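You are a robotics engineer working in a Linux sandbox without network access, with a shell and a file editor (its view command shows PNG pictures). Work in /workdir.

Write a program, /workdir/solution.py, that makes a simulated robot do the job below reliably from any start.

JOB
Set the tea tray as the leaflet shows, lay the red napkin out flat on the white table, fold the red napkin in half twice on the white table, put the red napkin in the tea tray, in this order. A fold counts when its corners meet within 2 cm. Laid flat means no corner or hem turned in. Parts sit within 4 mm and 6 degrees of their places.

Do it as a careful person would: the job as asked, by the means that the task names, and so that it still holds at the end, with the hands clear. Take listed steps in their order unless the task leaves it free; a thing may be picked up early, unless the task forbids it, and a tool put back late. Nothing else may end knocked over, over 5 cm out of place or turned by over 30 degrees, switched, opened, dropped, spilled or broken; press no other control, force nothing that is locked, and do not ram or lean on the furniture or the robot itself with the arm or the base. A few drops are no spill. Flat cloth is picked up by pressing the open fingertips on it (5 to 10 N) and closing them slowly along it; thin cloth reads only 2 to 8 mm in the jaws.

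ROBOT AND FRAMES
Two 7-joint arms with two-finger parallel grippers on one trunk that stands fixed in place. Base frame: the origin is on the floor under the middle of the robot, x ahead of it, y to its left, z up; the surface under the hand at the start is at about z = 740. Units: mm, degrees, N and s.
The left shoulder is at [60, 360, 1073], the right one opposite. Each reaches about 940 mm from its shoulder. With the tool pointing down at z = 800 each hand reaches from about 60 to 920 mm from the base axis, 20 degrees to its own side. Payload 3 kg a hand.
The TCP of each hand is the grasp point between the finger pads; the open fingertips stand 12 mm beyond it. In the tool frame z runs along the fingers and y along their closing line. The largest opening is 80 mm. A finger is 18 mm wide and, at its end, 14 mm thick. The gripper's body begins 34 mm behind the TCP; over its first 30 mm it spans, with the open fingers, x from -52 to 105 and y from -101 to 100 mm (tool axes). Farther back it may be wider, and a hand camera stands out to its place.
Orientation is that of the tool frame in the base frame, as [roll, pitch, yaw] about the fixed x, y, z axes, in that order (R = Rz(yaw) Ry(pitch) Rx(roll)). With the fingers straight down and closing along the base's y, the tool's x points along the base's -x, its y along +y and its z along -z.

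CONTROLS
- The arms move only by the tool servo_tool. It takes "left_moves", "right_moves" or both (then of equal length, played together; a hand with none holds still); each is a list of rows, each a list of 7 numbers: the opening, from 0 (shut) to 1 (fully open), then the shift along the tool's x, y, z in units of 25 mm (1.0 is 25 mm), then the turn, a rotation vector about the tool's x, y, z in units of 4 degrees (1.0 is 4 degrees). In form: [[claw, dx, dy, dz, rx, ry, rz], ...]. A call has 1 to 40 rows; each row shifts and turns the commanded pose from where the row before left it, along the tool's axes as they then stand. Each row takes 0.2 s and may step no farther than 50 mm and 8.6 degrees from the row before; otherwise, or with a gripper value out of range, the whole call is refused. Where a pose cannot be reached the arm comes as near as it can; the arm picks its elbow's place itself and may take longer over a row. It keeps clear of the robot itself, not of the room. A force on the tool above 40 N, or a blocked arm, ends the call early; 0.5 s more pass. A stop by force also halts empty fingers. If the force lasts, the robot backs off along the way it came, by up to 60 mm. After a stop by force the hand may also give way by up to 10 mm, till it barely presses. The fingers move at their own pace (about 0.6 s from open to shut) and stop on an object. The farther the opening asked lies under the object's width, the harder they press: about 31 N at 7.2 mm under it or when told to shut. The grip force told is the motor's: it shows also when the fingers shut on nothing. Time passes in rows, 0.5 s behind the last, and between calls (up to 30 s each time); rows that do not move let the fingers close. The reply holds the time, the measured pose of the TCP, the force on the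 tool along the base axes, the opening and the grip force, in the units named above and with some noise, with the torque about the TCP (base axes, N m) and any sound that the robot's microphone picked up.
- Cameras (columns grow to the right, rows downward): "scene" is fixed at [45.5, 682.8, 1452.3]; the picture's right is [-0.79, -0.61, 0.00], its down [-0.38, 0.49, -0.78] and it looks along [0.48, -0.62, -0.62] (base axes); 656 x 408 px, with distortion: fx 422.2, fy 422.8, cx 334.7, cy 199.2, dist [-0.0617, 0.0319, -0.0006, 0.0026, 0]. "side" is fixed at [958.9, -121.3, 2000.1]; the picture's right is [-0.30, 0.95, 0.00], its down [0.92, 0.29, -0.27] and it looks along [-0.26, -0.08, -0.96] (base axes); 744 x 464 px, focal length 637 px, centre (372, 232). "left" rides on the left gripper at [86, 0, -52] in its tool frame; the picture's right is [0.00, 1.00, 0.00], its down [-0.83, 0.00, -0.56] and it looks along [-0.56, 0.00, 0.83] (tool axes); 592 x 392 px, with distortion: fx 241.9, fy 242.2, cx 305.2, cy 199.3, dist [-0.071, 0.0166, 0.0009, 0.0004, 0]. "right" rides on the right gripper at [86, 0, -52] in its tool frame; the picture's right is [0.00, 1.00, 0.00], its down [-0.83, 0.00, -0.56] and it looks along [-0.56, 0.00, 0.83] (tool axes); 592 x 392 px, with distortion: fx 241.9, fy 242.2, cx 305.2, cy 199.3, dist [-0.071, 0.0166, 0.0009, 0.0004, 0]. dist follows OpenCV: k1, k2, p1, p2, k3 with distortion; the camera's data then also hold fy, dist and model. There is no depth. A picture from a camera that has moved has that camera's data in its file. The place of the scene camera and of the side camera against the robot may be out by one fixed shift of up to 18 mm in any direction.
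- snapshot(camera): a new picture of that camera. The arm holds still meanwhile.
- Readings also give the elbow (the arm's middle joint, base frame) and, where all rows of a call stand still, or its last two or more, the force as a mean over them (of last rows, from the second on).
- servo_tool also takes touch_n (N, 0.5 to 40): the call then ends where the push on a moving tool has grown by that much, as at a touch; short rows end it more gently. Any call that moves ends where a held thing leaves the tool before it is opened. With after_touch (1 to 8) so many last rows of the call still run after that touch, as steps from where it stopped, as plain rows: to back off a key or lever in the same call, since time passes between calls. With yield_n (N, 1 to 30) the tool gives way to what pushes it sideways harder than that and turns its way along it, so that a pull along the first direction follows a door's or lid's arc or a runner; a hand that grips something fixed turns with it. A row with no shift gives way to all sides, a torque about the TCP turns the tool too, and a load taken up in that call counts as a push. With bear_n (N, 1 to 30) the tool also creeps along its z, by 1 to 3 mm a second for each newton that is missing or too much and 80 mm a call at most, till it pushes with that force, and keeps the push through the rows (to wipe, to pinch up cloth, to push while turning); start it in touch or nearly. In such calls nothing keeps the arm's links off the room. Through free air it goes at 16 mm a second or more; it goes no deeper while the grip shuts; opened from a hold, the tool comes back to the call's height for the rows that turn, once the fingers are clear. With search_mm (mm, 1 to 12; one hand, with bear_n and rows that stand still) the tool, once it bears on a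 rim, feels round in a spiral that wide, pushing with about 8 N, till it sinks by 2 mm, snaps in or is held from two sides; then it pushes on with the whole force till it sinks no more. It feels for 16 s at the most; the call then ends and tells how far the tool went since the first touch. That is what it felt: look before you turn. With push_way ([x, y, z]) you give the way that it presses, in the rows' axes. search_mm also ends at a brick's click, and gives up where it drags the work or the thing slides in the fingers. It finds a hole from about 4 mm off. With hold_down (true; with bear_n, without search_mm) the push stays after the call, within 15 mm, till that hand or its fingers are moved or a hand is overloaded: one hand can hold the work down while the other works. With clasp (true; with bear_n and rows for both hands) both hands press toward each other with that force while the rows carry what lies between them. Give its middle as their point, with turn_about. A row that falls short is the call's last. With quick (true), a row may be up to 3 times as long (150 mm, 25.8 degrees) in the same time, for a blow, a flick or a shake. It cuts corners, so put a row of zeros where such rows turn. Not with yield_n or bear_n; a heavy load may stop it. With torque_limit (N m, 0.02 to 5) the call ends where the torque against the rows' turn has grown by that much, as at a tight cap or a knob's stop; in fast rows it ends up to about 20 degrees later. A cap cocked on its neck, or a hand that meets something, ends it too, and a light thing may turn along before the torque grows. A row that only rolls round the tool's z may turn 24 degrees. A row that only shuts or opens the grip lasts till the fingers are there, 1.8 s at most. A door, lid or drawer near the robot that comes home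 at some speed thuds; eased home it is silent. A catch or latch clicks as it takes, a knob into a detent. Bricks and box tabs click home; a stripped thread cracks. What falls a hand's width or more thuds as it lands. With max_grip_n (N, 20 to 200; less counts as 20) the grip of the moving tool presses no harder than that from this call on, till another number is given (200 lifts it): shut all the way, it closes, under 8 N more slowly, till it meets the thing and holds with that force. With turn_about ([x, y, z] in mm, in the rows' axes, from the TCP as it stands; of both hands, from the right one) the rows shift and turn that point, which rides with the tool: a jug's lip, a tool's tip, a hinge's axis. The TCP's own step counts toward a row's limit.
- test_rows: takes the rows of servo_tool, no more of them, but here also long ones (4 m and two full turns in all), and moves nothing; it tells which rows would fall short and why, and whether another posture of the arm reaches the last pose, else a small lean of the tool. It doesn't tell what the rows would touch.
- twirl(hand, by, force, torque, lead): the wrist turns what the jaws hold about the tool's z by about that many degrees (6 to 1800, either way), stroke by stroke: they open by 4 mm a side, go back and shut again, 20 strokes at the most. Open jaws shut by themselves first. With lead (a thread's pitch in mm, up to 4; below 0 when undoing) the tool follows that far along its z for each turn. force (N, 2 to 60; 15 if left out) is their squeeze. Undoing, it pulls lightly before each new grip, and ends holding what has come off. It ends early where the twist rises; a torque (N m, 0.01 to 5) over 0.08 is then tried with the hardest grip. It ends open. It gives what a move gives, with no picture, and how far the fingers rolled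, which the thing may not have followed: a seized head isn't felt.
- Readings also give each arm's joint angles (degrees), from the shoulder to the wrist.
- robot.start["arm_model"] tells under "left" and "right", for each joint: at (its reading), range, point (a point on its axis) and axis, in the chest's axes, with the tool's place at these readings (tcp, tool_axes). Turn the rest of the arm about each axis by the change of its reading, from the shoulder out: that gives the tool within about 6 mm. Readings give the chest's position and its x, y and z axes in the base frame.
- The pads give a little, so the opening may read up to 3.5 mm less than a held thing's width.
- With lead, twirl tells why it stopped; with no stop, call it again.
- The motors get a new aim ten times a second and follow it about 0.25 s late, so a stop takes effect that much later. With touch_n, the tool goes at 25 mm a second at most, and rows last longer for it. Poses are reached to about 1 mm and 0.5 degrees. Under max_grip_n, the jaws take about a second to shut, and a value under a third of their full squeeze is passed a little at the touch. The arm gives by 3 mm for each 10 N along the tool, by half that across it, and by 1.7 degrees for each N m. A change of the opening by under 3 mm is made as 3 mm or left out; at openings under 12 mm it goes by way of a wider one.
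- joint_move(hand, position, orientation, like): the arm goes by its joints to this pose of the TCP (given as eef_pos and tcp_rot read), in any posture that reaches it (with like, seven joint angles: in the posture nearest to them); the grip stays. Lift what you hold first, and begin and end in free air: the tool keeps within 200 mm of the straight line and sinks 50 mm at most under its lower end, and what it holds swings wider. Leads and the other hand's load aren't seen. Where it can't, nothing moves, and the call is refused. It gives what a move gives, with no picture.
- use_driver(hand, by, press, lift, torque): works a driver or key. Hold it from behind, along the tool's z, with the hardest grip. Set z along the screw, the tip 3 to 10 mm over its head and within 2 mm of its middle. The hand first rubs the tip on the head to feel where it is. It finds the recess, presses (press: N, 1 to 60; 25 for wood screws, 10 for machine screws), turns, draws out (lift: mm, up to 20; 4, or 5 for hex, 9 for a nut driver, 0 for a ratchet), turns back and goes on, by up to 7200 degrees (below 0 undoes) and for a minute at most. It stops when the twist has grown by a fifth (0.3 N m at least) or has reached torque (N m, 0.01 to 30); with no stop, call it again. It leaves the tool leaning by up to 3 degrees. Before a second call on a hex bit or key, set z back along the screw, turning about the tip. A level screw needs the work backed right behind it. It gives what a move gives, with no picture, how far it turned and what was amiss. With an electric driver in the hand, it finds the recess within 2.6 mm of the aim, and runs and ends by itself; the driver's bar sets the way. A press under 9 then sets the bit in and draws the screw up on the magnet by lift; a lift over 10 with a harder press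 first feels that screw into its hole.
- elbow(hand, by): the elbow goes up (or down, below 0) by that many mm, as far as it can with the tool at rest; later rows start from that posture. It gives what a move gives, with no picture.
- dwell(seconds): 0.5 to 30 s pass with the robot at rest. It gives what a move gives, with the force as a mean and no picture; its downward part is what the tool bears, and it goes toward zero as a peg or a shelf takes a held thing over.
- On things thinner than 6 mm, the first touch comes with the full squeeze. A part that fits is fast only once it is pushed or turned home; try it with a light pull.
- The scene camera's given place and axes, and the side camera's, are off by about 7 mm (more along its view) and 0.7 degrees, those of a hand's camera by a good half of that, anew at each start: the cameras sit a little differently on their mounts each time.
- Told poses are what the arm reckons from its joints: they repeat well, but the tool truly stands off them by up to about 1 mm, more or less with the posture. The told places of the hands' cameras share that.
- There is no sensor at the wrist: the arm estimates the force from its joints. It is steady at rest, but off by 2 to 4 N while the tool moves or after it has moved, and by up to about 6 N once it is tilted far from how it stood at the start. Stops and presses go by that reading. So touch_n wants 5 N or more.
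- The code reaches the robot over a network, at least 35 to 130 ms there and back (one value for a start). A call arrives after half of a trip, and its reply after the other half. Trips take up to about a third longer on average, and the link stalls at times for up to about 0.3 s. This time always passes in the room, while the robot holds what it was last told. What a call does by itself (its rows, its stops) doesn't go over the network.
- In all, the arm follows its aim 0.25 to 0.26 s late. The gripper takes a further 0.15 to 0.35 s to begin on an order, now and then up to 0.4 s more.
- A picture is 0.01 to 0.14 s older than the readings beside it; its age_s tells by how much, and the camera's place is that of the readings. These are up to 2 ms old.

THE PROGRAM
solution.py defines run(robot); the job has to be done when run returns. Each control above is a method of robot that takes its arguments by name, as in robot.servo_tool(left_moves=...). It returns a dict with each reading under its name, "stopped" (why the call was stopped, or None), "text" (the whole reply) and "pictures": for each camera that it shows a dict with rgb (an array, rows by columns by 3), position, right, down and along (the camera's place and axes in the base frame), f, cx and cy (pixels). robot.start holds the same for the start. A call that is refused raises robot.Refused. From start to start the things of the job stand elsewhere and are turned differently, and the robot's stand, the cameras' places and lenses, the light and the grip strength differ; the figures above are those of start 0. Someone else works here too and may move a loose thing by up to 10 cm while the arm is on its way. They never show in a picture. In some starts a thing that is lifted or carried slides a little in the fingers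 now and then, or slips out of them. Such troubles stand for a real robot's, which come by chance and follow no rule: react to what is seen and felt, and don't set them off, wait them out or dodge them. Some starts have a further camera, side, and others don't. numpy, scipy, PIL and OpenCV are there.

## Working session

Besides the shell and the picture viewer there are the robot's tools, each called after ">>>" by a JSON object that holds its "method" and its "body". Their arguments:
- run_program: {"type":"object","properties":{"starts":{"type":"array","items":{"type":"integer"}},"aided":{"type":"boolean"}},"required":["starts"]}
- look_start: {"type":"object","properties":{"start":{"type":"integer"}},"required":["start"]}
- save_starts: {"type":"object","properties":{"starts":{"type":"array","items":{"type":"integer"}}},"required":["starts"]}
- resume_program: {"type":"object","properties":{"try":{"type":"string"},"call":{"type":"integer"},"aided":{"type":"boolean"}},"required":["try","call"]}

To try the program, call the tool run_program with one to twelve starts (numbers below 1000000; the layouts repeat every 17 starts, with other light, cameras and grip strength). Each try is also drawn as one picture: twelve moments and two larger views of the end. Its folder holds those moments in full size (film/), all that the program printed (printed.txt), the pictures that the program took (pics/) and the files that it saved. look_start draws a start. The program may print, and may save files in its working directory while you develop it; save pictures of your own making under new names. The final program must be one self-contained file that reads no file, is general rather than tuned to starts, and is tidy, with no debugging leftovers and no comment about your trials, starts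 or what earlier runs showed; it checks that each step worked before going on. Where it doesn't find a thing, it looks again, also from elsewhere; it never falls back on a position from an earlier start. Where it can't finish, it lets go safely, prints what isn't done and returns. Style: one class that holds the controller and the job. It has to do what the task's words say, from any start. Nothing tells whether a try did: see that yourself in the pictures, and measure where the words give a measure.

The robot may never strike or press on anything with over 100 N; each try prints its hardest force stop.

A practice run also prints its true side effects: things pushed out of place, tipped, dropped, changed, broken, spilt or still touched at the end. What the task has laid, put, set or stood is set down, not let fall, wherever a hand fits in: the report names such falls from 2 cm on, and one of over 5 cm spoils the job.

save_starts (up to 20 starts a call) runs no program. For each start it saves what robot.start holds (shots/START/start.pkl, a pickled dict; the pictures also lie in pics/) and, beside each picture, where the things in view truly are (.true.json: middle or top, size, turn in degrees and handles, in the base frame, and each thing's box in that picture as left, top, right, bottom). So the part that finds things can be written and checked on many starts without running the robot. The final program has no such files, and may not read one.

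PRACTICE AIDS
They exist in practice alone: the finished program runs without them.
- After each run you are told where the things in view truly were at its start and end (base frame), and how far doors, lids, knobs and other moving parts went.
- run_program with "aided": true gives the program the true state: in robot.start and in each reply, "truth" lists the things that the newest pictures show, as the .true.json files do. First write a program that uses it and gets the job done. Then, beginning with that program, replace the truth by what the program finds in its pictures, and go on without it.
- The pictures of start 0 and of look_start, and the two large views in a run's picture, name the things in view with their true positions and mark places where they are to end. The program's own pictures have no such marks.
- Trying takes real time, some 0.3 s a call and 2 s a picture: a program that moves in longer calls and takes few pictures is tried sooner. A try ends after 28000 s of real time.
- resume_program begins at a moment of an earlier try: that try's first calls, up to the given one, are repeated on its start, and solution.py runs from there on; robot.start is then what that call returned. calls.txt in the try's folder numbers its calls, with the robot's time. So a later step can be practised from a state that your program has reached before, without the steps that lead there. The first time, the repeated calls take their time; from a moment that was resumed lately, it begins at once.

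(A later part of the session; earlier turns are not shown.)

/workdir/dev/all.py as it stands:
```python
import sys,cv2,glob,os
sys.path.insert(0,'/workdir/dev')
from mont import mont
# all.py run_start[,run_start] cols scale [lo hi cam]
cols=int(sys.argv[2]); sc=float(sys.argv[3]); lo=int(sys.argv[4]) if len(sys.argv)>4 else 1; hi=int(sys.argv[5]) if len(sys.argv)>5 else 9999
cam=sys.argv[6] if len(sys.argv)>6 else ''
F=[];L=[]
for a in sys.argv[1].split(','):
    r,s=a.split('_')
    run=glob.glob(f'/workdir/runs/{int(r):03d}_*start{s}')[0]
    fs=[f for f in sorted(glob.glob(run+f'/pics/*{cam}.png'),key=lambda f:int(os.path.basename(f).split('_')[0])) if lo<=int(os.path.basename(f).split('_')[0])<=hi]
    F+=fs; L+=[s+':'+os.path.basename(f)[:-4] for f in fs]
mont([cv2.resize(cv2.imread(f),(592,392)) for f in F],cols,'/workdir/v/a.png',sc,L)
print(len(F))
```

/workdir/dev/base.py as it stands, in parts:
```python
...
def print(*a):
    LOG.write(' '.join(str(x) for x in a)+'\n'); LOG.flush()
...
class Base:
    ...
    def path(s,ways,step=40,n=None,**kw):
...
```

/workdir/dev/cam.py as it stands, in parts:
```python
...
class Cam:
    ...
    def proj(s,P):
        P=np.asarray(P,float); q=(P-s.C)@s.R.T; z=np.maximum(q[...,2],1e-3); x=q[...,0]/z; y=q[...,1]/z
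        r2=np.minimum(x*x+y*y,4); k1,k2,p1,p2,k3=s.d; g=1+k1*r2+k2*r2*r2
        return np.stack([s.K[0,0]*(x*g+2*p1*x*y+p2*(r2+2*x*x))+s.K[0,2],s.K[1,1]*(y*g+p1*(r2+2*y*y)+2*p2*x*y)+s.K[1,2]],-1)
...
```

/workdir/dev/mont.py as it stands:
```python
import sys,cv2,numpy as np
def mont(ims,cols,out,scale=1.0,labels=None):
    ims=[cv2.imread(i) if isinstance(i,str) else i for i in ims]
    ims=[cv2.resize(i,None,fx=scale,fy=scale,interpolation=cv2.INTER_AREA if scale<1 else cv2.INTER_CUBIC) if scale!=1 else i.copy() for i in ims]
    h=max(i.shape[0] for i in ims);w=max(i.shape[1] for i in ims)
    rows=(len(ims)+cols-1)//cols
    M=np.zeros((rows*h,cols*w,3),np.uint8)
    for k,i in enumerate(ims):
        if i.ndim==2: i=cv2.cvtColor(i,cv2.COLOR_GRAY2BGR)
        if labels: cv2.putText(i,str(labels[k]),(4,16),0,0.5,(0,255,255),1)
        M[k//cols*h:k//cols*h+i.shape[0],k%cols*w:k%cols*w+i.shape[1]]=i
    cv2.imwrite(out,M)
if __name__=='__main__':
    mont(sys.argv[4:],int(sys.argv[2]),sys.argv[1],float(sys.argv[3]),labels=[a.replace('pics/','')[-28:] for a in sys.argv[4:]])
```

>>> {"method": "run_program", "body": {"starts": [2,4,5,6,8,10,12,15,16], "aided": true}}

```text
start 2: the program ran to its end; ended at 181 s after 90 calls; force stops 0; side effects: none; picture: runs/007_start2/film.png
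truly, at the start (base frame, mm): tea glass middle [459.0, -109.0, 784.0], turned 72.0 degrees; tea infuser middle [479.0, -538.0, 776.0], turned -97.0 degrees; sugar pot middle [464.0, -427.0, 768.0], turned -91.0 degrees; sugar pot lid middle [456.0, -192.0, 756.0], turned 86.0 degrees; milk jug middle [457.0, -340.0, 774.0], turned -67.0 degrees; red napkin middle [684.0, 133.0, 744.0], its own corners [[712.0, 90.0, 741.0], [843.0, 268.0, 741.0], [643.0, 113.0, 741.0], [520.0, 8.0, 741.0]], 71% lying open; white table top [725.0, -217.0, 740.0], turned 90.0 degrees; tea tray top [675.0, -262.0, 747.0], turned -90.0 degrees; tea tray middle [675.0, -310.0, 750.0], turned -90.0 degrees; pizza box lid flap middle [608.0, 440.0, 741.0], turned to 0.0 degrees (shut 90.0, open 0.0)
truly, at the end (base frame, mm): tea glass middle [676.0, -350.0, 791.0], turned 72.0 degrees; tea infuser middle [479.0, -538.0, 776.0], turned -97.0 degrees; sugar pot middle [464.0, -427.0, 768.0], turned -91.0 degrees; sugar pot lid middle [456.0, -192.0, 756.0], turned 86.0 degrees; milk jug middle [457.0, -340.0, 774.0], turned -67.0 degrees; red napkin middle [506.0, 101.0, 746.0], its own corners [[568.0, 10.0, 746.0], [577.0, 55.0, 741.0], [447.0, 195.0, 742.0], [413.0, -18.0, 741.0]], 40% lying open; white table top [725.0, -217.0, 740.0], turned 90.0 degrees; tea tray top [675.0, -262.0, 747.0], turned -90.0 degrees; tea tray middle [675.0, -310.0, 750.0], turned -90.0 degrees; leaflet middle [931.0, -338.0, 873.0], turned -90.0 degrees
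truly, parts that move: pizza box lid flap turns from 90 (shut) to 0 (open) degrees: 0 at the start, 0 to 0 on the way, 0 at the end; pizza box left lid wing turns from 90 (shut) to 0 (open) degrees: 0 at the start, 0 to 0 on the way, 0 at the end; pizza box lid turns from 90 (shut) to 0 (open) degrees: 0 at the start, 0 to 0 on the way, 0 at the end; pizza box right lid wing turns from 90 (shut) to 0 (open) degrees: 0 at the start, 0 to 0 on the way, 0 at the end; pizza box right back ear turns from 90 (shut) to 0 (open) degrees: 0 at the start, 0 to 0 on the way, 0 at the end

start 4: the program ran to its end; ended at 133 s after 70 calls; force stops 0; side effects: none; picture: runs/007_start4/film.png
truly, at the start (base frame, mm): tea glass middle [372.0, -89.0, 784.0], turned 69.0 degrees; tea infuser middle [379.0, -534.0, 776.0], turned -179.0 degrees; sugar pot middle [490.0, -608.0, 768.0], turned -135.0 degrees; sugar pot lid middle [388.0, -200.0, 756.0], turned 163.0 degrees; milk jug middle [329.0, -315.0, 774.0], turned 27.0 degrees; red napkin middle [588.0, 85.0, 744.0], its own corners [[623.0, 48.0, 741.0], [724.0, 243.0, 741.0], [551.0, 58.0, 741.0], [447.0, -65.0, 741.0]], 70% lying open; white table top [625.0, -217.0, 740.0], turned 90.0 degrees; tea tray top [575.0, -262.0, 747.0], turned -90.0 degrees; tea tray middle [575.0, -310.0, 750.0], turned -90.0 degrees
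truly, at the end (base frame, mm): tea glass middle [575.0, -350.0, 791.0], turned 69.0 degrees; tea infuser middle [379.0, -534.0, 776.0], turned -179.0 degrees; sugar pot middle [490.0, -608.0, 768.0], turned -135.0 degrees; sugar pot lid middle [388.0, -200.0, 756.0], turned 163.0 degrees; milk jug middle [329.0, -315.0, 774.0], turned 27.0 degrees; red napkin middle [558.0, 89.0, 745.0], its own corners [[637.0, -67.0, 744.0], [636.0, 242.0, 741.0], [476.0, 52.0, 741.0], [505.0, 119.0, 741.0]], 46% lying open; white table top [625.0, -217.0, 740.0], turned 90.0 degrees; tea tray top [575.0, -262.0, 747.0], turned -90.0 degrees; tea tray middle [575.0, -310.0, 750.0], turned -90.0 degrees; leaflet middle [846.0, -321.0, 873.0], turned -89.0 degrees; pizza box lid flap middle [508.0, 440.0, 741.0], turned to 0.0 degrees (shut 90.0, open 0.0)
truly, parts that move: pizza box lid flap turns from 90 (shut) to 0 (open) degrees: 0 at the start, 0 to 0 on the way, 0 at the end; pizza box right lid wing turns from 90 (shut) to 0 (open) degrees: 0 at the start, 0 to 0 on the way, 0 at the end; pizza box lid turns from 90 (shut) to 0 (open) degrees: 0 at the start, 0 to 0 on the way, 0 at the end; pizza box left lid wing turns from 90 (shut) to 0 (open) degrees: 0 at the start, 0 to 0 on the way, 0 at the end

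start 5: the program ran to its end; ended at 205 s after 92 calls; force stops 0; side effects: none; picture: runs/007_start5/film.png
truly, at the start (base frame, mm): tea glass middle [466.0, -47.0, 784.0], turned -137.0 degrees; tea infuser middle [492.0, -502.0, 776.0], turned -153.0 degrees; sugar pot middle [471.0, -365.0, 768.0], turned -169.0 degrees; sugar pot lid middle [452.0, -154.0, 756.0], turned -41.0 degrees; milk jug middle [461.0, -252.0, 774.0], turned 153.0 degrees; red napkin middle [624.0, 192.0, 744.0], its own corners [[663.0, 162.0, 741.0], [733.0, 370.0, 741.0], [591.0, 160.0, 741.0], [507.0, 21.0, 741.0]], 71% lying open; white table top [725.0, -167.0, 740.0], turned 90.0 degrees; tea tray top [675.0, -212.0, 747.0], turned -90.0 degrees; tea tray middle [675.0, -260.0, 750.0], turned -90.0 degrees; leaflet middle [948.0, -350.0, 873.0], turned -90.0 degrees
truly, at the end (base frame, mm): tea glass middle [466.0, -47.0, 784.0], turned -137.0 degrees; tea infuser middle [492.0, -502.0, 776.0], turned -153.0 degrees; sugar pot middle [471.0, -365.0, 768.0], turned -169.0 degrees; sugar pot lid middle [452.0, -154.0, 756.0], turned -41.0 degrees; milk jug middle [461.0, -252.0, 774.0], turned 153.0 degrees; red napkin middle [662.0, 110.0, 749.0], its own corners [[702.0, -47.0, 741.0], [782.0, 232.0, 764.0], [594.0, 34.0, 757.0], [654.0, 108.0, 742.0]], 37% lying open; white table top [725.0, -167.0, 740.0], turned 90.0 degrees; tea tray top [675.0, -212.0, 747.0], turned -90.0 degrees; tea tray middle [675.0, -260.0, 750.0], turned -90.0 degrees; leaflet middle [948.0, -350.0, 873.0], turned -90.0 degrees
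truly, parts that move: pizza box lid flap turns from 90 (shut) to 0 (open) degrees: 0 at the start, 0 to 0 on the way, 0 at the end; pizza box lid turns from 90 (shut) to 0 (open) degrees: 0 at the start, 0 to 0 on the way, 0 at the end; pizza box left lid wing turns from 90 (shut) to 0 (open) degrees: 0 at the start, 0 to 0 on the way, 0 at the end; pizza box right lid wing turns from 90 (shut) to 0 (open) degrees: 0 at the start, 0 to 0 on the way, 0 at the end

start 6: the program ran to its end; ended at 182 s after 90 calls; force stops 1, the hardest at 40 N; side effects: none; picture: runs/007_start6/film.png
truly, at the start (base frame, mm): tea glass middle [416.0, 10.0, 784.0], turned 124.0 degrees; tea infuser middle [437.0, -465.0, 776.0], turned 53.0 degrees; sugar pot middle [417.0, -356.0, 768.0], turned 29.0 degrees; sugar pot lid middle [424.0, -104.0, 756.0], turned 105.0 degrees; milk jug middle [437.0, -193.0, 774.0], turned 101.0 degrees; red napkin middle [546.0, 214.0, 744.0], its own corners [[584.0, 180.0, 741.0], [671.0, 381.0, 741.0], [512.0, 185.0, 741.0], [416.0, 53.0, 741.0]], 70% lying open; white table top [675.0, -117.0, 740.0], turned 90.0 degrees; tea tray top [625.0, -162.0, 747.0], turned -90.0 degrees; tea tray middle [625.0, -210.0, 750.0], turned -90.0 degrees; leaflet middle [891.0, -250.0, 873.0], turned -87.0 degrees
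truly, at the end (base frame, mm): tea glass middle [625.0, -250.0, 791.0], turned 124.0 degrees; tea infuser middle [437.0, -465.0, 776.0], turned 53.0 degrees; sugar pot middle [417.0, -356.0, 768.0], turned 29.0 degrees; sugar pot lid middle [424.0, -104.0, 756.0], turned 105.0 degrees; milk jug middle [437.0, -193.0, 774.0], turned 101.0 degrees; red napkin middle [458.0, 210.0, 746.0], its own corners [[509.0, 156.0, 752.0], [492.0, 163.0, 744.0], [412.0, 297.0, 742.0], [375.0, 85.0, 741.0]], 35% lying open; white table top [675.0, -117.0, 740.0], turned 90.0 degrees; tea tray top [625.0, -162.0, 747.0], turned -90.0 degrees; tea tray middle [625.0, -210.0, 750.0], turned -90.0 degrees; leaflet middle [891.0, -250.0, 873.0], turned -87.0 degrees; pizza box lid flap middle [558.0, 540.0, 741.0], turned to 0.0 degrees (shut 90.0, open 0.0)
truly, parts that move: pizza box lid flap turns from 90 (shut) to 0 (open) degrees: 0 at the start, 0 to 0 on the way, 0 at the end; pizza box lid turns from 90 (shut) to 0 (open) degrees: 0 at the start, 0 to 0 on the way, 0 at the end; pizza box right lid wing turns from 90 (shut) to 0 (open) degrees: 0 at the start, 0 to 0 on the way, 0 at the end; pizza box left lid wing turns from 90 (shut) to 0 (open) degrees: 0 at the start, 0 to 0 on the way, 0 at the end

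start 8: the program ran to its end; ended at 124 s after 66 calls; force stops 0; side effects: none; picture: runs/007_start8/film.png
truly, at the start (base frame, mm): tea glass middle [434.0, -35.0, 784.0], turned 114.0 degrees; tea infuser middle [467.0, -451.0, 776.0], turned 146.0 degrees; sugar pot middle [435.0, -319.0, 768.0], turned 94.0 degrees; sugar pot lid middle [401.0, -123.0, 756.0], turned 77.0 degrees; milk jug middle [443.0, -208.0, 774.0], turned -90.0 degrees; red napkin middle [637.0, 171.0, 744.0], its own corners [[671.0, 133.0, 741.0], [777.0, 326.0, 741.0], [600.0, 146.0, 741.0], [492.0, 25.0, 741.0]], 70% lying open; white table top [675.0, -117.0, 740.0], turned 90.0 degrees; tea tray top [625.0, -162.0, 747.0], turned -90.0 degrees; tea tray middle [625.0, -210.0, 750.0], turned -90.0 degrees; leaflet middle [892.0, -188.0, 873.0], turned -89.0 degrees
truly, at the end (base frame, mm): tea glass middle [625.0, -250.0, 791.0], turned 113.0 degrees; tea infuser middle [467.0, -451.0, 776.0], turned 146.0 degrees; sugar pot middle [435.0, -319.0, 768.0], turned 94.0 degrees; sugar pot lid middle [401.0, -123.0, 756.0], turned 77.0 degrees; milk jug middle [443.0, -208.0, 774.0], turned -90.0 degrees; red napkin middle [450.0, 200.0, 745.0], its own corners [[517.0, 155.0, 753.0], [504.0, 213.0, 755.0], [403.0, 356.0, 755.0], [384.0, 48.0, 741.0]], 38% lying open; white table top [675.0, -117.0, 740.0], turned 90.0 degrees; tea tray top [625.0, -162.0, 747.0], turned -90.0 degrees; tea tray middle [625.0, -210.0, 750.0], turned -90.0 degrees; leaflet middle [892.0, -188.0, 873.0], turned -89.0 degrees; pizza box lid flap middle [558.0, 540.0, 741.0], turned to 0.0 degrees (shut 90.0, open 0.0)
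truly, parts that move: pizza box lid flap turns from 90 (shut) to 0 (open) degrees: 0 at the start, 0 to 0 on the way, 0 at the end; pizza box right lid wing turns from 90 (shut) to 0 (open) degrees: 0 at the start, 0 to 0 on the way, 0 at the end; pizza box lid turns from 90 (shut) to 0 (open) degrees: 0 at the start, 0 to 0 on the way, 0 at the end; pizza box left lid wing turns from 90 (shut) to 0 (open) degrees: 0 at the start, 0 to 0 on the way, 0 at the end

start 10: the program crashed; ended at 36 s after 8 calls; force stops 0; side effects: none; picture: runs/007_start10/film.png
truly, at the start (base frame, mm): tea glass middle [419.0, 82.0, 784.0], turned -104.0 degrees; tea infuser middle [539.0, -453.0, 776.0], turned 56.0 degrees; sugar pot middle [481.0, -341.0, 768.0], turned 2.0 degrees; sugar pot lid middle [477.0, -37.0, 756.0], turned 53.0 degrees; milk jug middle [488.0, -256.0, 774.0], turned -174.0 degrees; red napkin middle [611.0, 226.0, 744.0], its own corners [[643.0, 189.0, 741.0], [757.0, 375.0, 741.0], [572.0, 202.0, 741.0], [460.0, 85.0, 741.0]], 72% lying open; white table top [725.0, -117.0, 740.0], turned 90.0 degrees; tea tray top [675.0, -162.0, 747.0], turned -90.0 degrees; tea tray middle [675.0, -210.0, 750.0], turned -90.0 degrees
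truly, at the end (base frame, mm): tea glass middle [419.0, 82.0, 784.0], turned -104.0 degrees; tea infuser middle [539.0, -453.0, 776.0], turned 56.0 degrees; sugar pot middle [481.0, -341.0, 768.0], turned 2.0 degrees; sugar pot lid middle [477.0, -37.0, 756.0], turned 53.0 degrees; milk jug middle [488.0, -256.0, 774.0], turned -174.0 degrees; red napkin middle [611.0, 226.0, 744.0], its own corners [[643.0, 189.0, 741.0], [757.0, 375.0, 741.0], [572.0, 202.0, 741.0], [460.0, 85.0, 741.0]], 72% lying open; white table top [725.0, -117.0, 740.0], turned 90.0 degrees; tea tray top [675.0, -162.0, 747.0], turned -90.0 degrees; tea tray middle [675.0, -210.0, 750.0], turned -90.0 degrees
Traceback (most recent call last):
  File "solution.py", line 155, in run
    clear_glass(b); goto(b,'right',[(P3(x.tray+[-120,0],900),tool(90,-35),1)])
    ~~~~~~~~~~~^^^
  File "solution.py", line 83, in clear_glass
    b.path({'right':[(None,None,1),(None,None,1),(P3(t,950),None,1)]},n=[1,1,4])
    ~~~~~~^^^^^^^^^^^^^^^^^^^^^^^^^^^^^^^^^^^^^^^^^^^^^^^^^^^^^^^^^^^^^^^^^^^^^^
  File "solution.py", line 43, in path
    s.last=s.r.servo_tool(**{h+'_moves':r[i:i+40] for h,r in rows.items()},**kw)
           ~~~~~~~~~~~~~~^^^^^^^^^^^^^^^^^^^^^^^^^^^^^^^^^^^^^^^^^^^^^^^^^^^^^^^
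Refused: row 3 steps farther than a row can; nothing moved

start 12: the program ran to its end; ended at 136 s after 68 calls; force stops 3, the hardest at 54 N; side effects: none; picture: runs/007_start12/film.png
truly, at the start (base frame, mm): tea glass middle [501.0, -24.0, 784.0], turned 87.0 degrees; tea infuser middle [470.0, -502.0, 776.0], turned -30.0 degrees; sugar pot middle [420.0, -335.0, 768.0], turned 45.0 degrees; sugar pot lid middle [414.0, -101.0, 756.0], turned 109.0 degrees; milk jug middle [423.0, -228.0, 774.0], turned 96.0 degrees; red napkin middle [651.0, 157.0, 744.0], its own corners [[678.0, 115.0, 741.0], [816.0, 285.0, 741.0], [609.0, 139.0, 741.0], [481.0, 39.0, 741.0]], 70% lying open; white table top [675.0, -167.0, 740.0], turned 90.0 degrees; tea tray top [625.0, -212.0, 747.0], turned -90.0 degrees; tea tray middle [625.0, -260.0, 750.0], turned -90.0 degrees; leaflet middle [874.0, -157.0, 873.0], turned -90.0 degrees
truly, at the end (base frame, mm): tea glass middle [500.0, -29.0, 784.0], turned 86.0 degrees; tea infuser middle [470.0, -502.0, 776.0], turned -30.0 degrees; sugar pot middle [420.0, -335.0, 768.0], turned 45.0 degrees; sugar pot lid middle [414.0, -101.0, 756.0], turned 109.0 degrees; milk jug middle [423.0, -228.0, 774.0], turned 96.0 degrees; red napkin middle [552.0, 66.0, 746.0], its own corners [[689.0, -23.0, 745.0], [659.0, -31.0, 741.0], [556.0, 207.0, 741.0], [379.0, 11.0, 741.0]], 51% lying open; white table top [675.0, -167.0, 740.0], turned 90.0 degrees; tea tray top [625.0, -212.0, 747.0], turned -90.0 degrees; tea tray middle [625.0, -260.0, 750.0], turned -90.0 degrees; leaflet middle [874.0, -157.0, 873.0], turned -90.0 degrees; pizza box lid flap middle [558.0, 490.0, 741.0], turned to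 0.0 degrees (shut 90.0, open 0.0)
truly, parts that move: pizza box lid flap turns from 90 (shut) to 0 (open) degrees: 0 at the start, 0 to 0 on the way, 0 at the end; pizza box left lid wing turns from 90 (shut) to 0 (open) degrees: 0 at the start, 0 to 0 on the way, 0 at the end; pizza box right lid wing turns from 90 (shut) to 0 (open) degrees: 0 at the start, 0 to 0 on the way, 0 at the end; pizza box lid turns from 90 (shut) to 0 (open) degrees: 0 at the start, 0 to 0 on the way, 0 at the end

start 15: the program ran to its end; ended at 195 s after 92 calls; force stops 0; side effects: none; picture: runs/007_start15/film.png
truly, at the start (base frame, mm): tea glass middle [387.0, 93.0, 784.0], turned 110.0 degrees; tea infuser middle [482.0, -530.0, 776.0], turned -104.0 degrees; sugar pot middle [420.0, -278.0, 768.0], turned 53.0 degrees; sugar pot lid middle [415.0, -66.0, 756.0], turned 69.0 degrees; milk jug middle [424.0, -181.0, 774.0], turned 98.0 degrees; red napkin middle [605.0, 247.0, 744.0], its own corners [[632.0, 204.0, 741.0], [772.0, 373.0, 741.0], [563.0, 229.0, 741.0], [435.0, 131.0, 741.0]], 71% lying open; white table top [675.0, -117.0, 740.0], turned 90.0 degrees; tea tray top [625.0, -162.0, 747.0], turned -90.0 degrees; tea tray middle [625.0, -210.0, 750.0], turned -90.0 degrees; leaflet middle [895.0, -180.0, 873.0], turned -88.0 degrees
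truly, at the end (base frame, mm): tea glass middle [387.0, 93.0, 784.0], turned 110.0 degrees; tea infuser middle [482.0, -530.0, 776.0], turned -104.0 degrees; sugar pot middle [420.0, -278.0, 768.0], turned 53.0 degrees; sugar pot lid middle [415.0, -66.0, 756.0], turned 69.0 degrees; milk jug middle [424.0, -181.0, 774.0], turned 98.0 degrees; red napkin middle [510.0, 154.0, 753.0], its own corners [[592.0, 128.0, 741.0], [568.0, 106.0, 742.0], [487.0, 256.0, 751.0], [411.0, 71.0, 741.0]], 32% lying open; white table top [675.0, -117.0, 740.0], turned 90.0 degrees; tea tray top [625.0, -162.0, 747.0], turned -90.0 degrees; tea tray middle [625.0, -210.0, 750.0], turned -90.0 degrees; leaflet middle [895.0, -180.0, 873.0], turned -88.0 degrees; pizza box lid flap middle [558.0, 540.0, 741.0], turned to 0.0 degrees (shut 90.0, open 0.0)
truly, parts that move: pizza box lid flap turns from 90 (shut) to 0 (open) degrees: 0 at the start, 0 to 0 on the way, 0 at the end; pizza box lid turns from 90 (shut) to 0 (open) degrees: 0 at the start, 0 to 0 on the way, 0 at the end; pizza box left lid wing turns from 90 (shut) to 0 (open) degrees: 0 at the start, 0 to 0 on the way, 0 at the end; pizza box right lid wing turns from 90 (shut) to 0 (open) degrees: 0 at the start, 0 to 0 on the way, 0 at the end; pizza box right back ear turns from 90 (shut) to 0 (open) degrees: 0 at the start, 0 to 0 on the way, 0 at the end

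start 16: the program ran to its end; ended at 129 s after 66 calls; force stops 0; side effects: none; picture: runs/007_start16/film.png
truly, at the start (base frame, mm): tea glass middle [406.0, 2.0, 784.0], turned 94.0 degrees; tea infuser middle [416.0, -468.0, 776.0], turned -29.0 degrees; sugar pot middle [425.0, -294.0, 768.0], turned 115.0 degrees; sugar pot lid middle [407.0, -94.0, 756.0], turned 47.0 degrees; milk jug middle [382.0, -188.0, 774.0], turned -86.0 degrees; red napkin middle [613.0, 210.0, 744.0], its own corners [[648.0, 173.0, 741.0], [750.0, 368.0, 741.0], [577.0, 184.0, 741.0], [471.0, 61.0, 741.0]], 71% lying open; white table top [675.0, -117.0, 740.0], turned 90.0 degrees; tea tray top [625.0, -162.0, 747.0], turned -90.0 degrees; tea tray middle [625.0, -210.0, 750.0], turned -90.0 degrees; pizza box lid flap middle [558.0, 540.0, 741.0], turned to 0.0 degrees (shut 90.0, open 0.0)
truly, at the end (base frame, mm): tea glass middle [625.0, -249.0, 791.0], turned 94.0 degrees; tea infuser middle [416.0, -468.0, 776.0], turned -29.0 degrees; sugar pot middle [425.0, -294.0, 768.0], turned 115.0 degrees; sugar pot lid middle [407.0, -94.0, 756.0], turned 47.0 degrees; milk jug middle [382.0, -188.0, 774.0], turned -86.0 degrees; red napkin middle [545.0, 195.0, 741.0], its own corners [[701.0, 44.0, 741.0], [704.0, 341.0, 741.0], [392.0, 351.0, 741.0], [392.0, 40.0, 741.0]], 96% lying open; white table top [675.0, -117.0, 740.0], turned 90.0 degrees; tea tray top [625.0, -162.0, 747.0], turned -90.0 degrees; tea tray middle [625.0, -210.0, 750.0], turned -90.0 degrees; leaflet middle [879.0, -206.0, 873.0], turned -92.0 degrees; pizza box lid flap middle [558.0, 540.0, 741.0], turned to 0.0 degrees (shut 90.0, open 0.0)
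truly, parts that move: pizza box lid flap turns from 90 (shut) to 0 (open) degrees: 0 at the start, 0 to 0 on the way, 0 at the end; pizza box right lid wing turns from 90 (shut) to 0 (open) degrees: 0 at the start, 0 to 0 on the way, 0 at the end; pizza box lid turns from 90 (shut) to 0 (open) degrees: 0 at the start, 0 to 0 on the way, 0 at the end; pizza box left lid wing turns from 90 (shut) to 0 (open) degrees: 0 at the start, 0 to 0 on the way, 0 at the end
```

```bash
cd /workdir; for s in 2 4 6 8 16 15; do echo == $s; grep -E "^(NAP|VAR|PINCH|HOLD|ERR)" runs/007_start$s/log.txt | cut -c1-150; done; grep -B1 -m3 -E "stop stopped|short" runs/007_start12/log.txt runs/007_start5/log.txt runs/007_start15/log.txt runs/007_start6/log.txt| cut -c1-260; sed -n 2,8p runs/007_start5/log.txt | cut -c1-200
```

```text
== 2
NAP  [[712, 90, 741], [843, 268, 741], [643, 113, 741], [520, 8, 741]] open 0.71 top 765.0 {}
NAP slid [[-27, 365, 1], [73, 570, 1], [-103, 371, 1], [-196, 244, 1]] open 0.72 top 766.0 {}
NAP stroke 2 [[-49, 383, 1], [67, 581, 1], [-149, 416, 1], [-228, 267, 1]] open 0.76 top 766.0 {}
NAP stroke 0 [[3, 341, 1], [84, 564, 1], [-126, 395, 1], [-209, 249, 1]] open 0.79 top 765.0 {}
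NAP stroke 2 [[-10, 349, 1], [84, 567, 1], [-180, 431, 1], [-224, 266, 1]] open 0.8 top 762.0 {}
NAP stroke 0 [[101, 244, 1], [98, 551, 1], [-161, 413, 1], [-207, 250, 1]] open 0.86 top 762.0 {}
NAP stroke 2 [[80, 245, 1], [100, 552, 1], [-182, 447, 1], [-227, 273, 1]] open 0.87 top 761.0 {}
NAP stroke 2 [[78, 245, 1], [100, 552, 1], [-197, 485, 2], [-228, 275, 1]] open 0.88 top 759.0 {}
NAP stroke 2 [[78, 245, 1], [100, 552, 1], [-198, 486, 2], [-228, 275, 1]] open 0.88 top 759.0 {}
NAP stroke 2 [[78, 245, 1], [100, 552, 1], [-197, 486, 2], [-228, 275, 1]] open 0.88 top 759.0 {}
NAP stroke 2 [[78, 245, 1], [101, 552, 1], [-197, 486, 2], [-228, 275, 1]] open 0.88 top 759.0 {}
NAP stroke 2 [[78, 245, 1], [101, 552, 1], [-197, 486, 2], [-228, 275, 1]] open 0.88 top 759.0 {}
NAP stroke 2 [[78, 245, 1], [101, 552, 1], [-197, 486, 2], [-228, 275, 1]] open 0.88 top 759.0 {}
NAP stroke 2 [[78, 245, 1], [101, 552, 1], [-198, 487, 2], [-228, 275, 1]] open 0.88 top 759.0 {}
NAP square [[43, 247, 1], [87, 550, 1], [-216, 499, 2], [-258, 292, 1]] open 0.89 top 760.0 {}
VARIANT ('par', 12, 70, 12, 15, 35, 1)
PINCH 1.6 753.4
HOLD 1.6
NAP fold1 [[-111, 325, 15], [-113, 366, 8], [-229, 506, 2], [-262, 292, 1]] open 0.37 top 770.0 {}
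ERR1 [151.  33.] [ 116. -140.]
PINCH 0.0 753.4
HOLD 0.0
NAP fold2 [[-107, 320, 6], [-98, 365, 1], [-228, 505, 2], [-262, 292, 1]] open 0.4 top 773.0 {}
ERR2 [[67.0, -50.0], [76.0, -6.0], [-54.0, 134.0], [-88.0, -78.0]] 221.05655384991417
== 4
NAP  [[623, 48, 741], [724, 243, 741], [551, 58, 741], [447, -65, 741]] open 0.7 top 765.0 {}
NAP slid [[-21, 362, 1], [76, 566, 1], [-98, 368, 1], [-185, 232, 1]] open 0.72 top 766.0 {}
NAP stroke 2 [[-39, 375, 1], [72, 572, 1], [-144, 413, 1], [-217, 253, 1]] open 0.76 top 768.0 {}
NAP stroke 0 [[11, 329, 1], [98, 549, 1], [-114, 387, 1], [-191, 230, 1]] open 0.8 top 768.0 {}
NAP stroke 2 [[-13, 347, 1], [87, 565, 1], [-152, 434, 1], [-217, 259, 1]] open 0.81 top 769.0 {}
NAP stroke 2 [[-28, 360, 1], [84, 573, 1], [-185, 479, 1], [-235, 282, 1]] open 0.85 top 770.0 {}
NAP stroke 0 [[24, 311, 11], [106, 551, 1], [-160, 451, 1], [-212, 257, 1]] open 0.85 top 769.0 {}
NAP stroke 2 [[8, 321, 10], [105, 555, 1], [-205, 588, 1], [-225, 276, 1]] open 0.93 top 764.0 {}
NAP stroke 0 [[88, 252, 7], [105, 556, 1], [-205, 584, 1], [-222, 273, 1]] open 0.97 top 747.0 {}
NAP square [[71, 250, 6], [67, 553, 1], [-243, 560, 1], [-237, 248, 1]] open 0.96 top 748.0 {}
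VARIANT ('par', 12, 110, 12, 15, 35, 0)
PINCH 1.9 753.8
HOLD 1.9
NAP fold1 [[62, 243, 4], [62, 552, 1], [-79, 357, 3], [-64, 430, 4]] open 0.45 top 778.0 {}
ERR1 [ 126. -187.] [141. 195.]
PINCH 0.0 754.1
HOLD 0.0
NAP fold2 [[62, 243, 4], [61, 552, 1], [-99, 362, 1], [-70, 429, 1]] open 0.46 top 774.0 {}
ERR2 [[74.0, -154.0], [72.0, 156.0], [-88.0, -34.0], [-58.0, 32.0]] 309.0016181187406
== 6
NAP  [[584, 180, 741], [671, 381, 741], [512, 185, 741], [416, 53, 741]] open 0.7 top 765.0 {}
NAP slid [[-39, 365, 1], [60, 570, 1], [-112, 374, 1], [-218, 255, 1]] open 0.71 top 766.0 {}
NAP stroke 0 [[92, 260, 1], [67, 566, 1], [-107, 372, 1], [-216, 249, 1]] open 0.8 top 765.0 {}
NAP stroke 2 [[64, 276, 1], [61, 582, 1], [-150, 418, 1], [-241, 274, 1]] open 0.83 top 767.0 {}
NAP stroke 2 [[42, 286, 1], [54, 592, 1], [-198, 458, 1], [-261, 298, 1]] open 0.84 top 764.0 {}
NAP stroke 2 [[26, 286, 1], [55, 592, 1], [-229, 497, 1], [-278, 320, 1]] open 0.86 top 761.0 {}
NAP stroke 2 [[26, 286, 1], [55, 592, 1], [-243, 529, 2], [-278, 320, 1]] open 0.88 top 760.0 {}
NAP stroke 2 [[26, 286, 1], [55, 592, 1], [-243, 531, 2], [-278, 320, 1]] open 0.88 top 760.0 {}
NAP stroke 2 [[26, 286, 1], [55, 592, 1], [-244, 531, 2], [-278, 320, 1]] open 0.88 top 760.0 {}
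NAP stroke 2 [[26, 286, 1], [55, 592, 1], [-244, 531, 2], [-278, 320, 1]] open 0.88 top 760.0 {}
NAP stroke 2 [[26, 286, 1], [55, 592, 1], [-244, 532, 2], [-278, 320, 1]] open 0.88 top 760.0 {}
NAP stroke 2 [[26, 286, 1], [55, 592, 1], [-244, 531, 2], [-278, 320, 1]] open 0.88 top 760.0 {}
NAP stroke 2 [[26, 286, 1], [55, 592, 1], [-244, 531, 2], [-278, 320, 1]] open 0.88 top 760.0 {}
NAP stroke 2 [[26, 286, 1], [55, 592, 1], [-244, 532, 2], [-278, 320, 1]] open 0.88 top 760.0 {}
NAP square [[42, 252, 1], [79, 560, 1], [-218, 504, 2], [-263, 300, 1]] open 0.88 top 760.0 {}
VARIANT ('perp', 20, 110, 20, 12, 0, 1)
PINCH 2.0 753.7
HOLD 2.0
NAP fold1 [[-117, 365, 14], [-133, 373, 5], [-213, 507, 2], [-250, 295, 1]] open 0.35 top 777.0 {}
ERR1 [133.  70.] [  80. -134.]
PINCH 23.5 752.6
HOLD 0.0
NAP fold2 [[-116, 366, 12], [-133, 373, 4], [-213, 507, 2], [-250, 295, 1]] open 0.35 top 777.0 {}
ERR2 [[62.0, -19.0], [45.0, -12.0], [-35.0, 122.0], [-72.0, -90.0]] 215.20455385516357
== 8
NAP  [[671, 133, 741], [777, 326, 741], [600, 146, 741], [492, 25, 741]] open 0.7 top 765.0 {}
NAP slid [[-26, 358, 1], [78, 560, 1], [-102, 367, 1], [-195, 233, 1]] open 0.73 top 766.0 {}
NAP stroke 2 [[-41, 369, 1], [74, 565, 1], [-144, 413, 1], [-221, 251, 1]] open 0.77 top 770.0 {}
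NAP stroke 2 [[-64, 389, 1], [62, 579, 1], [-179, 458, 1], [-250, 281, 1]] open 0.8 top 770.0 {}
NAP stroke 0 [[-18, 338, 1], [88, 553, 1], [-152, 431, 1], [-227, 257, 1]] open 0.82 top 770.0 {}
NAP stroke 2 [[-37, 354, 1], [80, 566, 1], [-173, 487, 1], [-246, 281, 1]] open 0.86 top 769.0 {}
NAP stroke 0 [[78, 249, 2], [91, 555, 1], [-159, 469, 1], [-228, 263, 1]] open 0.92 top 769.0 {}
NAP stroke 2 [[72, 254, 1], [89, 558, 1], [-220, 580, 15], [-234, 269, 1]] open 0.97 top 755.0 {}
NAP square [[66, 250, 1], [66, 553, 1], [-242, 560, 15], [-244, 252, 1]] open 0.96 top 755.0 {}
VARIANT ('par', 12, 110, 12, 12, 0, 1)
PINCH 1.8 753.6
HOLD 1.5
NAP fold1 [[-117, 373, 14], [-143, 413, 19], [-237, 563, 14], [-237, 251, 1]] open 0.39 top 770.0 {}
ERR1 [120. 122.] [  94. -150.]
PINCH 0.0 754.5
HOLD 0.0
NAP fold2 [[-108, 365, 13], [-121, 423, 15], [-222, 566, 15], [-241, 258, 1]] open 0.38 top 772.0 {}
ERR2 [[65.0, -38.0], [52.0, 20.0], [-49.0, 163.0], [-68.0, -145.0]] 308.58548248418947
== 16
NAP  [[648, 173, 741], [750, 368, 741], [577, 184, 741], [471, 61, 741]] open 0.71 top 765.0 {}
NAP slid [[-37, 358, 1], [82, 556, 1], [-108, 372, 1], [-215, 251, 1]] open 0.72 top 766.0 {}
NAP stroke 2 [[-50, 371, 1], [81, 560, 1], [-150, 419, 1], [-238, 269, 1]] open 0.77 top 768.0 {}
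NAP stroke 0 [[-3, 322, 1], [104, 534, 1], [-123, 392, 1], [-214, 244, 1]] open 0.8 top 768.0 {}
NAP stroke 2 [[-25, 342, 1], [95, 548, 1], [-151, 444, 1], [-236, 273, 1]] open 0.82 top 771.0 {}
NAP stroke 2 [[-42, 362, 1], [87, 563, 1], [-170, 498, 1], [-255, 300, 1]] open 0.86 top 768.0 {}
NAP stroke 0 [[62, 244, 1], [100, 545, 1], [-153, 479, 1], [-243, 285, 1]] open 0.91 top 768.0 {}
NAP stroke 2 [[43, 262, 1], [94, 561, 1], [-213, 618, 1], [-259, 310, 1]] open 0.97 top 747.0 {}
NAP square [[64, 248, 1], [69, 553, 1], [-240, 563, 1], [-245, 253, 1]] open 0.97 top 746.0 {}
VARIANT ('perp', 20, 110, 15, 20, 20, 1)
PINCH 7.8 753.5
HOLD 0.0
NAP fold1 [[76, 254, 1], [80, 547, 1], [-234, 560, 1], [-233, 250, 1]] open 0.96 top 752.0 {}
ERR1 [309.   4.] [314. -13.]
PINCH 0.0 753.7
HOLD 0.0
NAP fold2 [[76, 254, 1], [79, 551, 1], [-233, 561, 1], [-233, 250, 1]] open 0.96 top 751.0 {}
ERR2 [[154.0, -150.0], [157.0, 147.0], [-155.0, 157.0], [-155.0, -154.0]] 435.5800730061007
== 15
NAP  [[632, 204, 741], [772, 373, 741], [563, 229, 741], [435, 131, 741]] open 0.71 top 765.0 {}
NAP slid [[-32, 366, 1], [76, 564, 1], [-109, 372, 1], [-211, 257, 1]] open 0.71 top 766.0 {}
NAP stroke 2 [[-52, 391, 1], [68, 584, 1], [-148, 421, 1], [-205, 276, 1]] open 0.73 top 767.0 {}
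NAP stroke 0 [[0, 355, 1], [97, 559, 1], [-107, 385, 1], [-190, 243, 1]] open 0.77 top 765.0 {}
NAP stroke 2 [[-20, 369, 1], [97, 563, 1], [-155, 427, 1], [-211, 266, 1]] open 0.78 top 764.0 {}
NAP stroke 2 [[-27, 378, 1], [99, 565, 1], [-187, 467, 1], [-210, 283, 1]] open 0.78 top 762.0 {}
NAP stroke 0 [[22, 316, 1], [113, 549, 1], [-166, 444, 1], [-209, 267, 1]] open 0.83 top 764.0 {}
NAP stroke 2 [[22, 316, 1], [113, 549, 1], [-181, 474, 2], [-209, 267, 1]] open 0.84 top 764.0 {}
NAP stroke 2 [[22, 316, 1], [113, 549, 1], [-183, 477, 2], [-209, 267, 1]] open 0.85 top 764.0 {}
NAP stroke 2 [[22, 316, 1], [113, 549, 1], [-183, 477, 2], [-209, 267, 1]] open 0.85 top 764.0 {}
NAP stroke 2 [[22, 316, 1], [113, 549, 1], [-183, 477, 2], [-209, 267, 1]] open 0.85 top 764.0 {}
NAP stroke 2 [[22, 316, 1], [113, 549, 1], [-183, 478, 2], [-209, 267, 1]] open 0.85 top 764.0 {}
NAP stroke 2 [[22, 316, 1], [113, 549, 1], [-183, 478, 2], [-209, 267, 1]] open 0.85 top 764.0 {}
NAP stroke 2 [[22, 316, 1], [113, 549, 1], [-183, 478, 2], [-209, 267, 1]] open 0.85 top 764.0 {}
NAP square [[-21, 298, 1], [115, 512, 1], [-187, 483, 2], [-210, 271, 1]] open 0.79 top 773.0 {}
VARIANT ('perp', 35, 110, 35, 12, 0, 1)
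PINCH 1.9 753.4
HOLD 1.9
NAP fold1 [[-39, 346, 1], [-78, 419, 1], [-188, 493, 2], [-213, 276, 1]] open 0.37 top 784.0 {}
ERR1 [174.  70.] [110. -74.]
PINCH 2.1 753.8
HOLD 2.1
NAP fold2 [[-33, 338, 1], [-57, 316, 2], [-138, 466, 11], [-214, 281, 1]] open 0.32 top 795.0 {}
ERR2 [[78.0, -12.0], [54.0, -34.0], [-28.0, 116.0], [-104.0, -69.0]] 200.0024999843752
runs/007_start12/log.txt-NAP  [[678, 115, 741], [816, 285, 741], [609, 139, 741], [481, 39, 741]] open 0.7 top 765.0 {}
runs/007_start12/log.txt:[1.8] right n=10 pos [489.2, -106.0, 925.5] rot [-180.0, -0.4, 179.5] F [0.8, 0.4, -0.6] open 79.9 gf 0.0 stop stopped in row 7 (left hand): the force on the tool passed its limit a real 1.9
--
runs/007_start12/log.txt-   TEXT ['head pan, tilt: [-10.7, 50.0]', 'stops so far: 1, the hardest at 40 N']
runs/007_start12/log.txt:[4.5] right n=14 pos [491.8, -90.6, 923.1] rot [179.8, -0.4, 179.5] F [1.5, 3.3, 0.3] open 0.0 gf 24.0 stop stopped in row 2 (left hand): the force on the tool passed its limit a real 1.5
--
runs/007_start12/log.txt-   TEXT ['head pan, tilt: [-10.7, 50.0]', 'stops so far: 2, the hardest at 40 N']
runs/007_start12/log.txt:[130.3] left n=10 pos [611.8, 2.4, 800.2] rot [-175.6, -31.1, 87.3] F [0.2, -1.7, 0.1] open 2.0 gf 7.3 stop stopped in row 9 (left hand): the force on the tool passed its limit a real 8.5
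--
runs/007_start6/log.txt-[169.5] left n=8 pos [523.2, 209.8, 756.9] rot [-179.8, -0.2, 174.7] F [-0.9, -0.2, 0.0] open 31.5 gf 0.0 stop None real 3.0
runs/007_start6/log.txt:[171.6] left n=10 pos [523.2, 209.6, 752.6] rot [-180.0, 0.0, 174.7] F [-3.1, -0.8, 2.0] open 23.5 gf 0.1 stop stopped in row 7 (left hand): the force on the tool passed its limit a real 5.0
[2.0] right n=11 pos [479.3, -104.6, 915.1] rot [179.2, -0.2, 179.7] F [2.3, -4.8, -3.3] open 80.0 gf 0.1 stop None real 2.6
[3.9] right n=2 pos [479.5, -104.9, 915.2] rot [179.2, -0.1, 179.8] F [0.4, -3.0, -2.3] open 0.0 gf 26.7 stop None real 2.1
[4.7] right n=14 pos [479.4, -103.7, 915.2] rot [179.0, -0.1, 179.7] F [2.3, -6.7, -0.8] open 0.0 gf 27.4 stop None real 1.1
[13.3] right n=40 pos [559.2, -182.6, 876.2] rot [-180.0, 0.2, -179.8] F [-1.4, 1.3, 0.8] open 0.0 gf 26.6 stop None real 9.6
[22.0] right n=40 pos [638.9, -262.0, 836.1] rot [-180.0, 0.2, -179.8] F [0.2, 0.7, -2.0] open 0.0 gf 27.2 stop None real 8.9
[26.2] right n=18 pos [674.6, -298.6, 818.3] rot [-179.9, 0.2, -179.8] F [-0.3, 1.1, -1.4] open 0.0 gf 27.0 stop None real 5.1
[28.9] right n=6 pos [674.8, -300.1, 948.7] rot [-179.9, 0.2, -179.8] F [-0.2, 1.0, -2.1] open 79.6 gf 0.1 stop None real 2.4
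```

```bash
cd /workdir; python3 dev/all.py 7_6 5 0.53 1 200
```

```text
26
```

View /workdir/v/a.png

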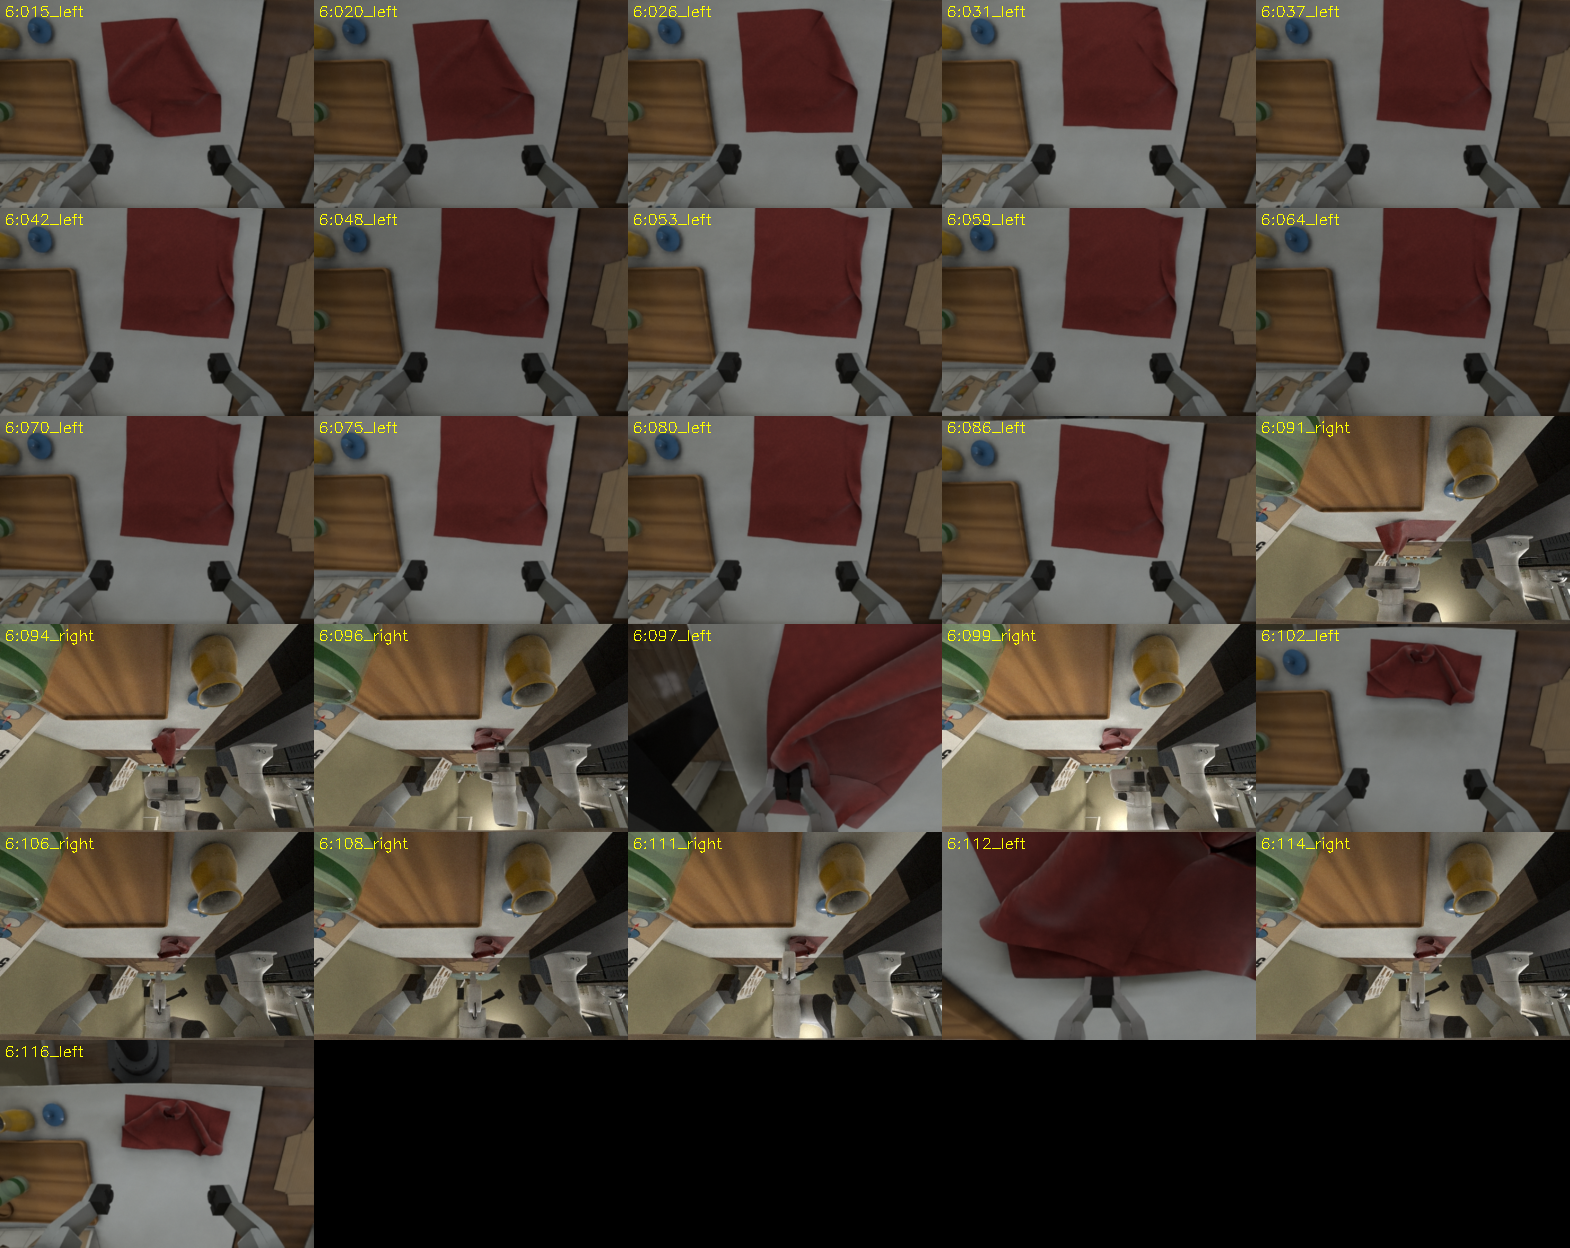

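```bash
cd /workdir; cat > dev/col.py <<'E'
import sys,pickle,glob; sys.path.insert(0,'/workdir/dev')
from cam import *; from mont import mont
np.set_printoptions(precision=2,suppress=True,linewidth=200)
def white(c):
    X,Y=np.meshgrid(np.arange(250,950,8.),np.arange(-700,500,8.)); uv=c.proj(np.stack([X,Y,X*0+740],-1)).reshape(-1,2).astype(int)
    ok=(uv[:,0]>=0)&(uv[:,0]<592)&(uv[:,1]>=0)&(uv[:,1]<255); p=c.rgb[uv[ok,1],uv[ok,0]].astype(float)
    m=p.min(1); return np.median(p[m>=np.percentile(m,85)],0)
ims=[]
for f in sorted(glob.glob('runs/006*/log.pkl')):
    L=pickle.load(open(f,'rb'))
    for c,t,r,l in L:
        if t in('survey',):
            cam=Cam(r['pictures'][c]); w=white(cam); T={x['name']:x for x in r['truth'] if 'top' not in x}
            im=cv2.GaussianBlur(cam.rgb.astype(np.float32),(0,0),.8)/w+.02
            a=np.log(im[...,0]/im[...,1]); b=np.log(im[...,1]/im[...,2])
            out=[f[9:16],c,w]
            for n,d in(('red napkin',[0,0,0]),('tea tray',[0,0,0]),('sugar pot lid',[10,10,0]),('milk jug',[-0,0,0]),('tea glass',[0,0,0])):
                if n in T:
                    u,v=cam.proj(np.array(T[n]['centre'])+d).astype(int)
                    if 0<=u<592 and 0<=v<392: out+=[n[-4:],np.array([a[v,u],b[v,u]])]
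            print(*out)
            sc=np.clip((a-.8*b)*200,0,255).astype(np.uint8)
            if c=='right': ims+=[cam.rgb[:,:,::-1].copy(),sc]
mont(ims,4,'v/a.png',.66)
E
python3 dev/col.py
```

```text
start17 left [186. 180. 165.] pkin [0.76 0.02] tray [0.3  0.47]  lid [-0.21 -0.01] lass [-0.27  0.23]
start17 right [152. 139. 122.] pkin [ 0.61 -0.01] tray [0.27 0.42]  lid [-0.37 -0.28]  jug [-0.03 -0.04] lass [-0.6   0.26]
start18 left [177. 175. 153.] pkin [0.   0.08] lass [-0.22  0.15]
start18 right [184. 177. 156.] pkin [0.63 0.01] tray [0.3  0.42]  lid [-0.32 -0.26]  jug [ 0.02 -0.02] lass [-0.19  0.14]
start19 left [180. 171. 153.] pkin [0.73 0.04]
start19 right [166. 160. 148.] pkin [0.69 0.01] tray [0.29 0.4 ]  lid [-0.09 -0.15]  jug [0.02 0.01] lass [-0.11  0.08]
start20 left [178. 170. 149.] pkin [0.79 0.04]  lid [-0.43 -0.3 ] lass [-0.22  0.12]
start20 right [148. 138. 120.] pkin [0.66 0.04] tray [0.29 0.45]  lid [-0.41 -0.29]  jug [-0.    0.01] lass [-0.17  0.1 ]
start24 left [144. 140. 131.] pkin [0.86 0.04] tray [0.32 0.5 ]  lid [-0.18  0.  ] lass [-0.24  0.18]
start24 right [138. 136. 128.] tray [0.3  0.38]  lid [-0.43 -0.33]  jug [0.04 0.05] lass [-0.23  0.17]
start26 left [166. 163. 146.] pkin [0.77 0.03]
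start26 right [151. 149. 133.] pkin [0.74 0.02] tray [0.27 0.35]  lid [-0.37 -0.3 ]  jug [-0.03 -0.05] lass [-0.08  0.08]
start28 left [170. 162. 153.] pkin [0.82 0.04] tray [0.31 0.47]  lid [-0.23  0.1 ] lass [-0.31  0.29]
start28 right [158. 149. 136.] pkin [0.59 0.  ] tray [0.3  0.35]  lid [-0.43 -0.32]  jug [ 0.02 -0.01] lass [-0.21  0.13]
start31 left [92. 88. 79.] pkin [0.91 0.07] tray [0.38 0.58]  lid [-0.31 -0.01] lass [-0.26  0.18]
start31 right [176. 173. 158.] pkin [ 0.58 -0.  ] tray [0.28 0.36]  lid [-0.31 -0.28]  jug [ 0.   -0.03] lass [-0.32  0.22]
```

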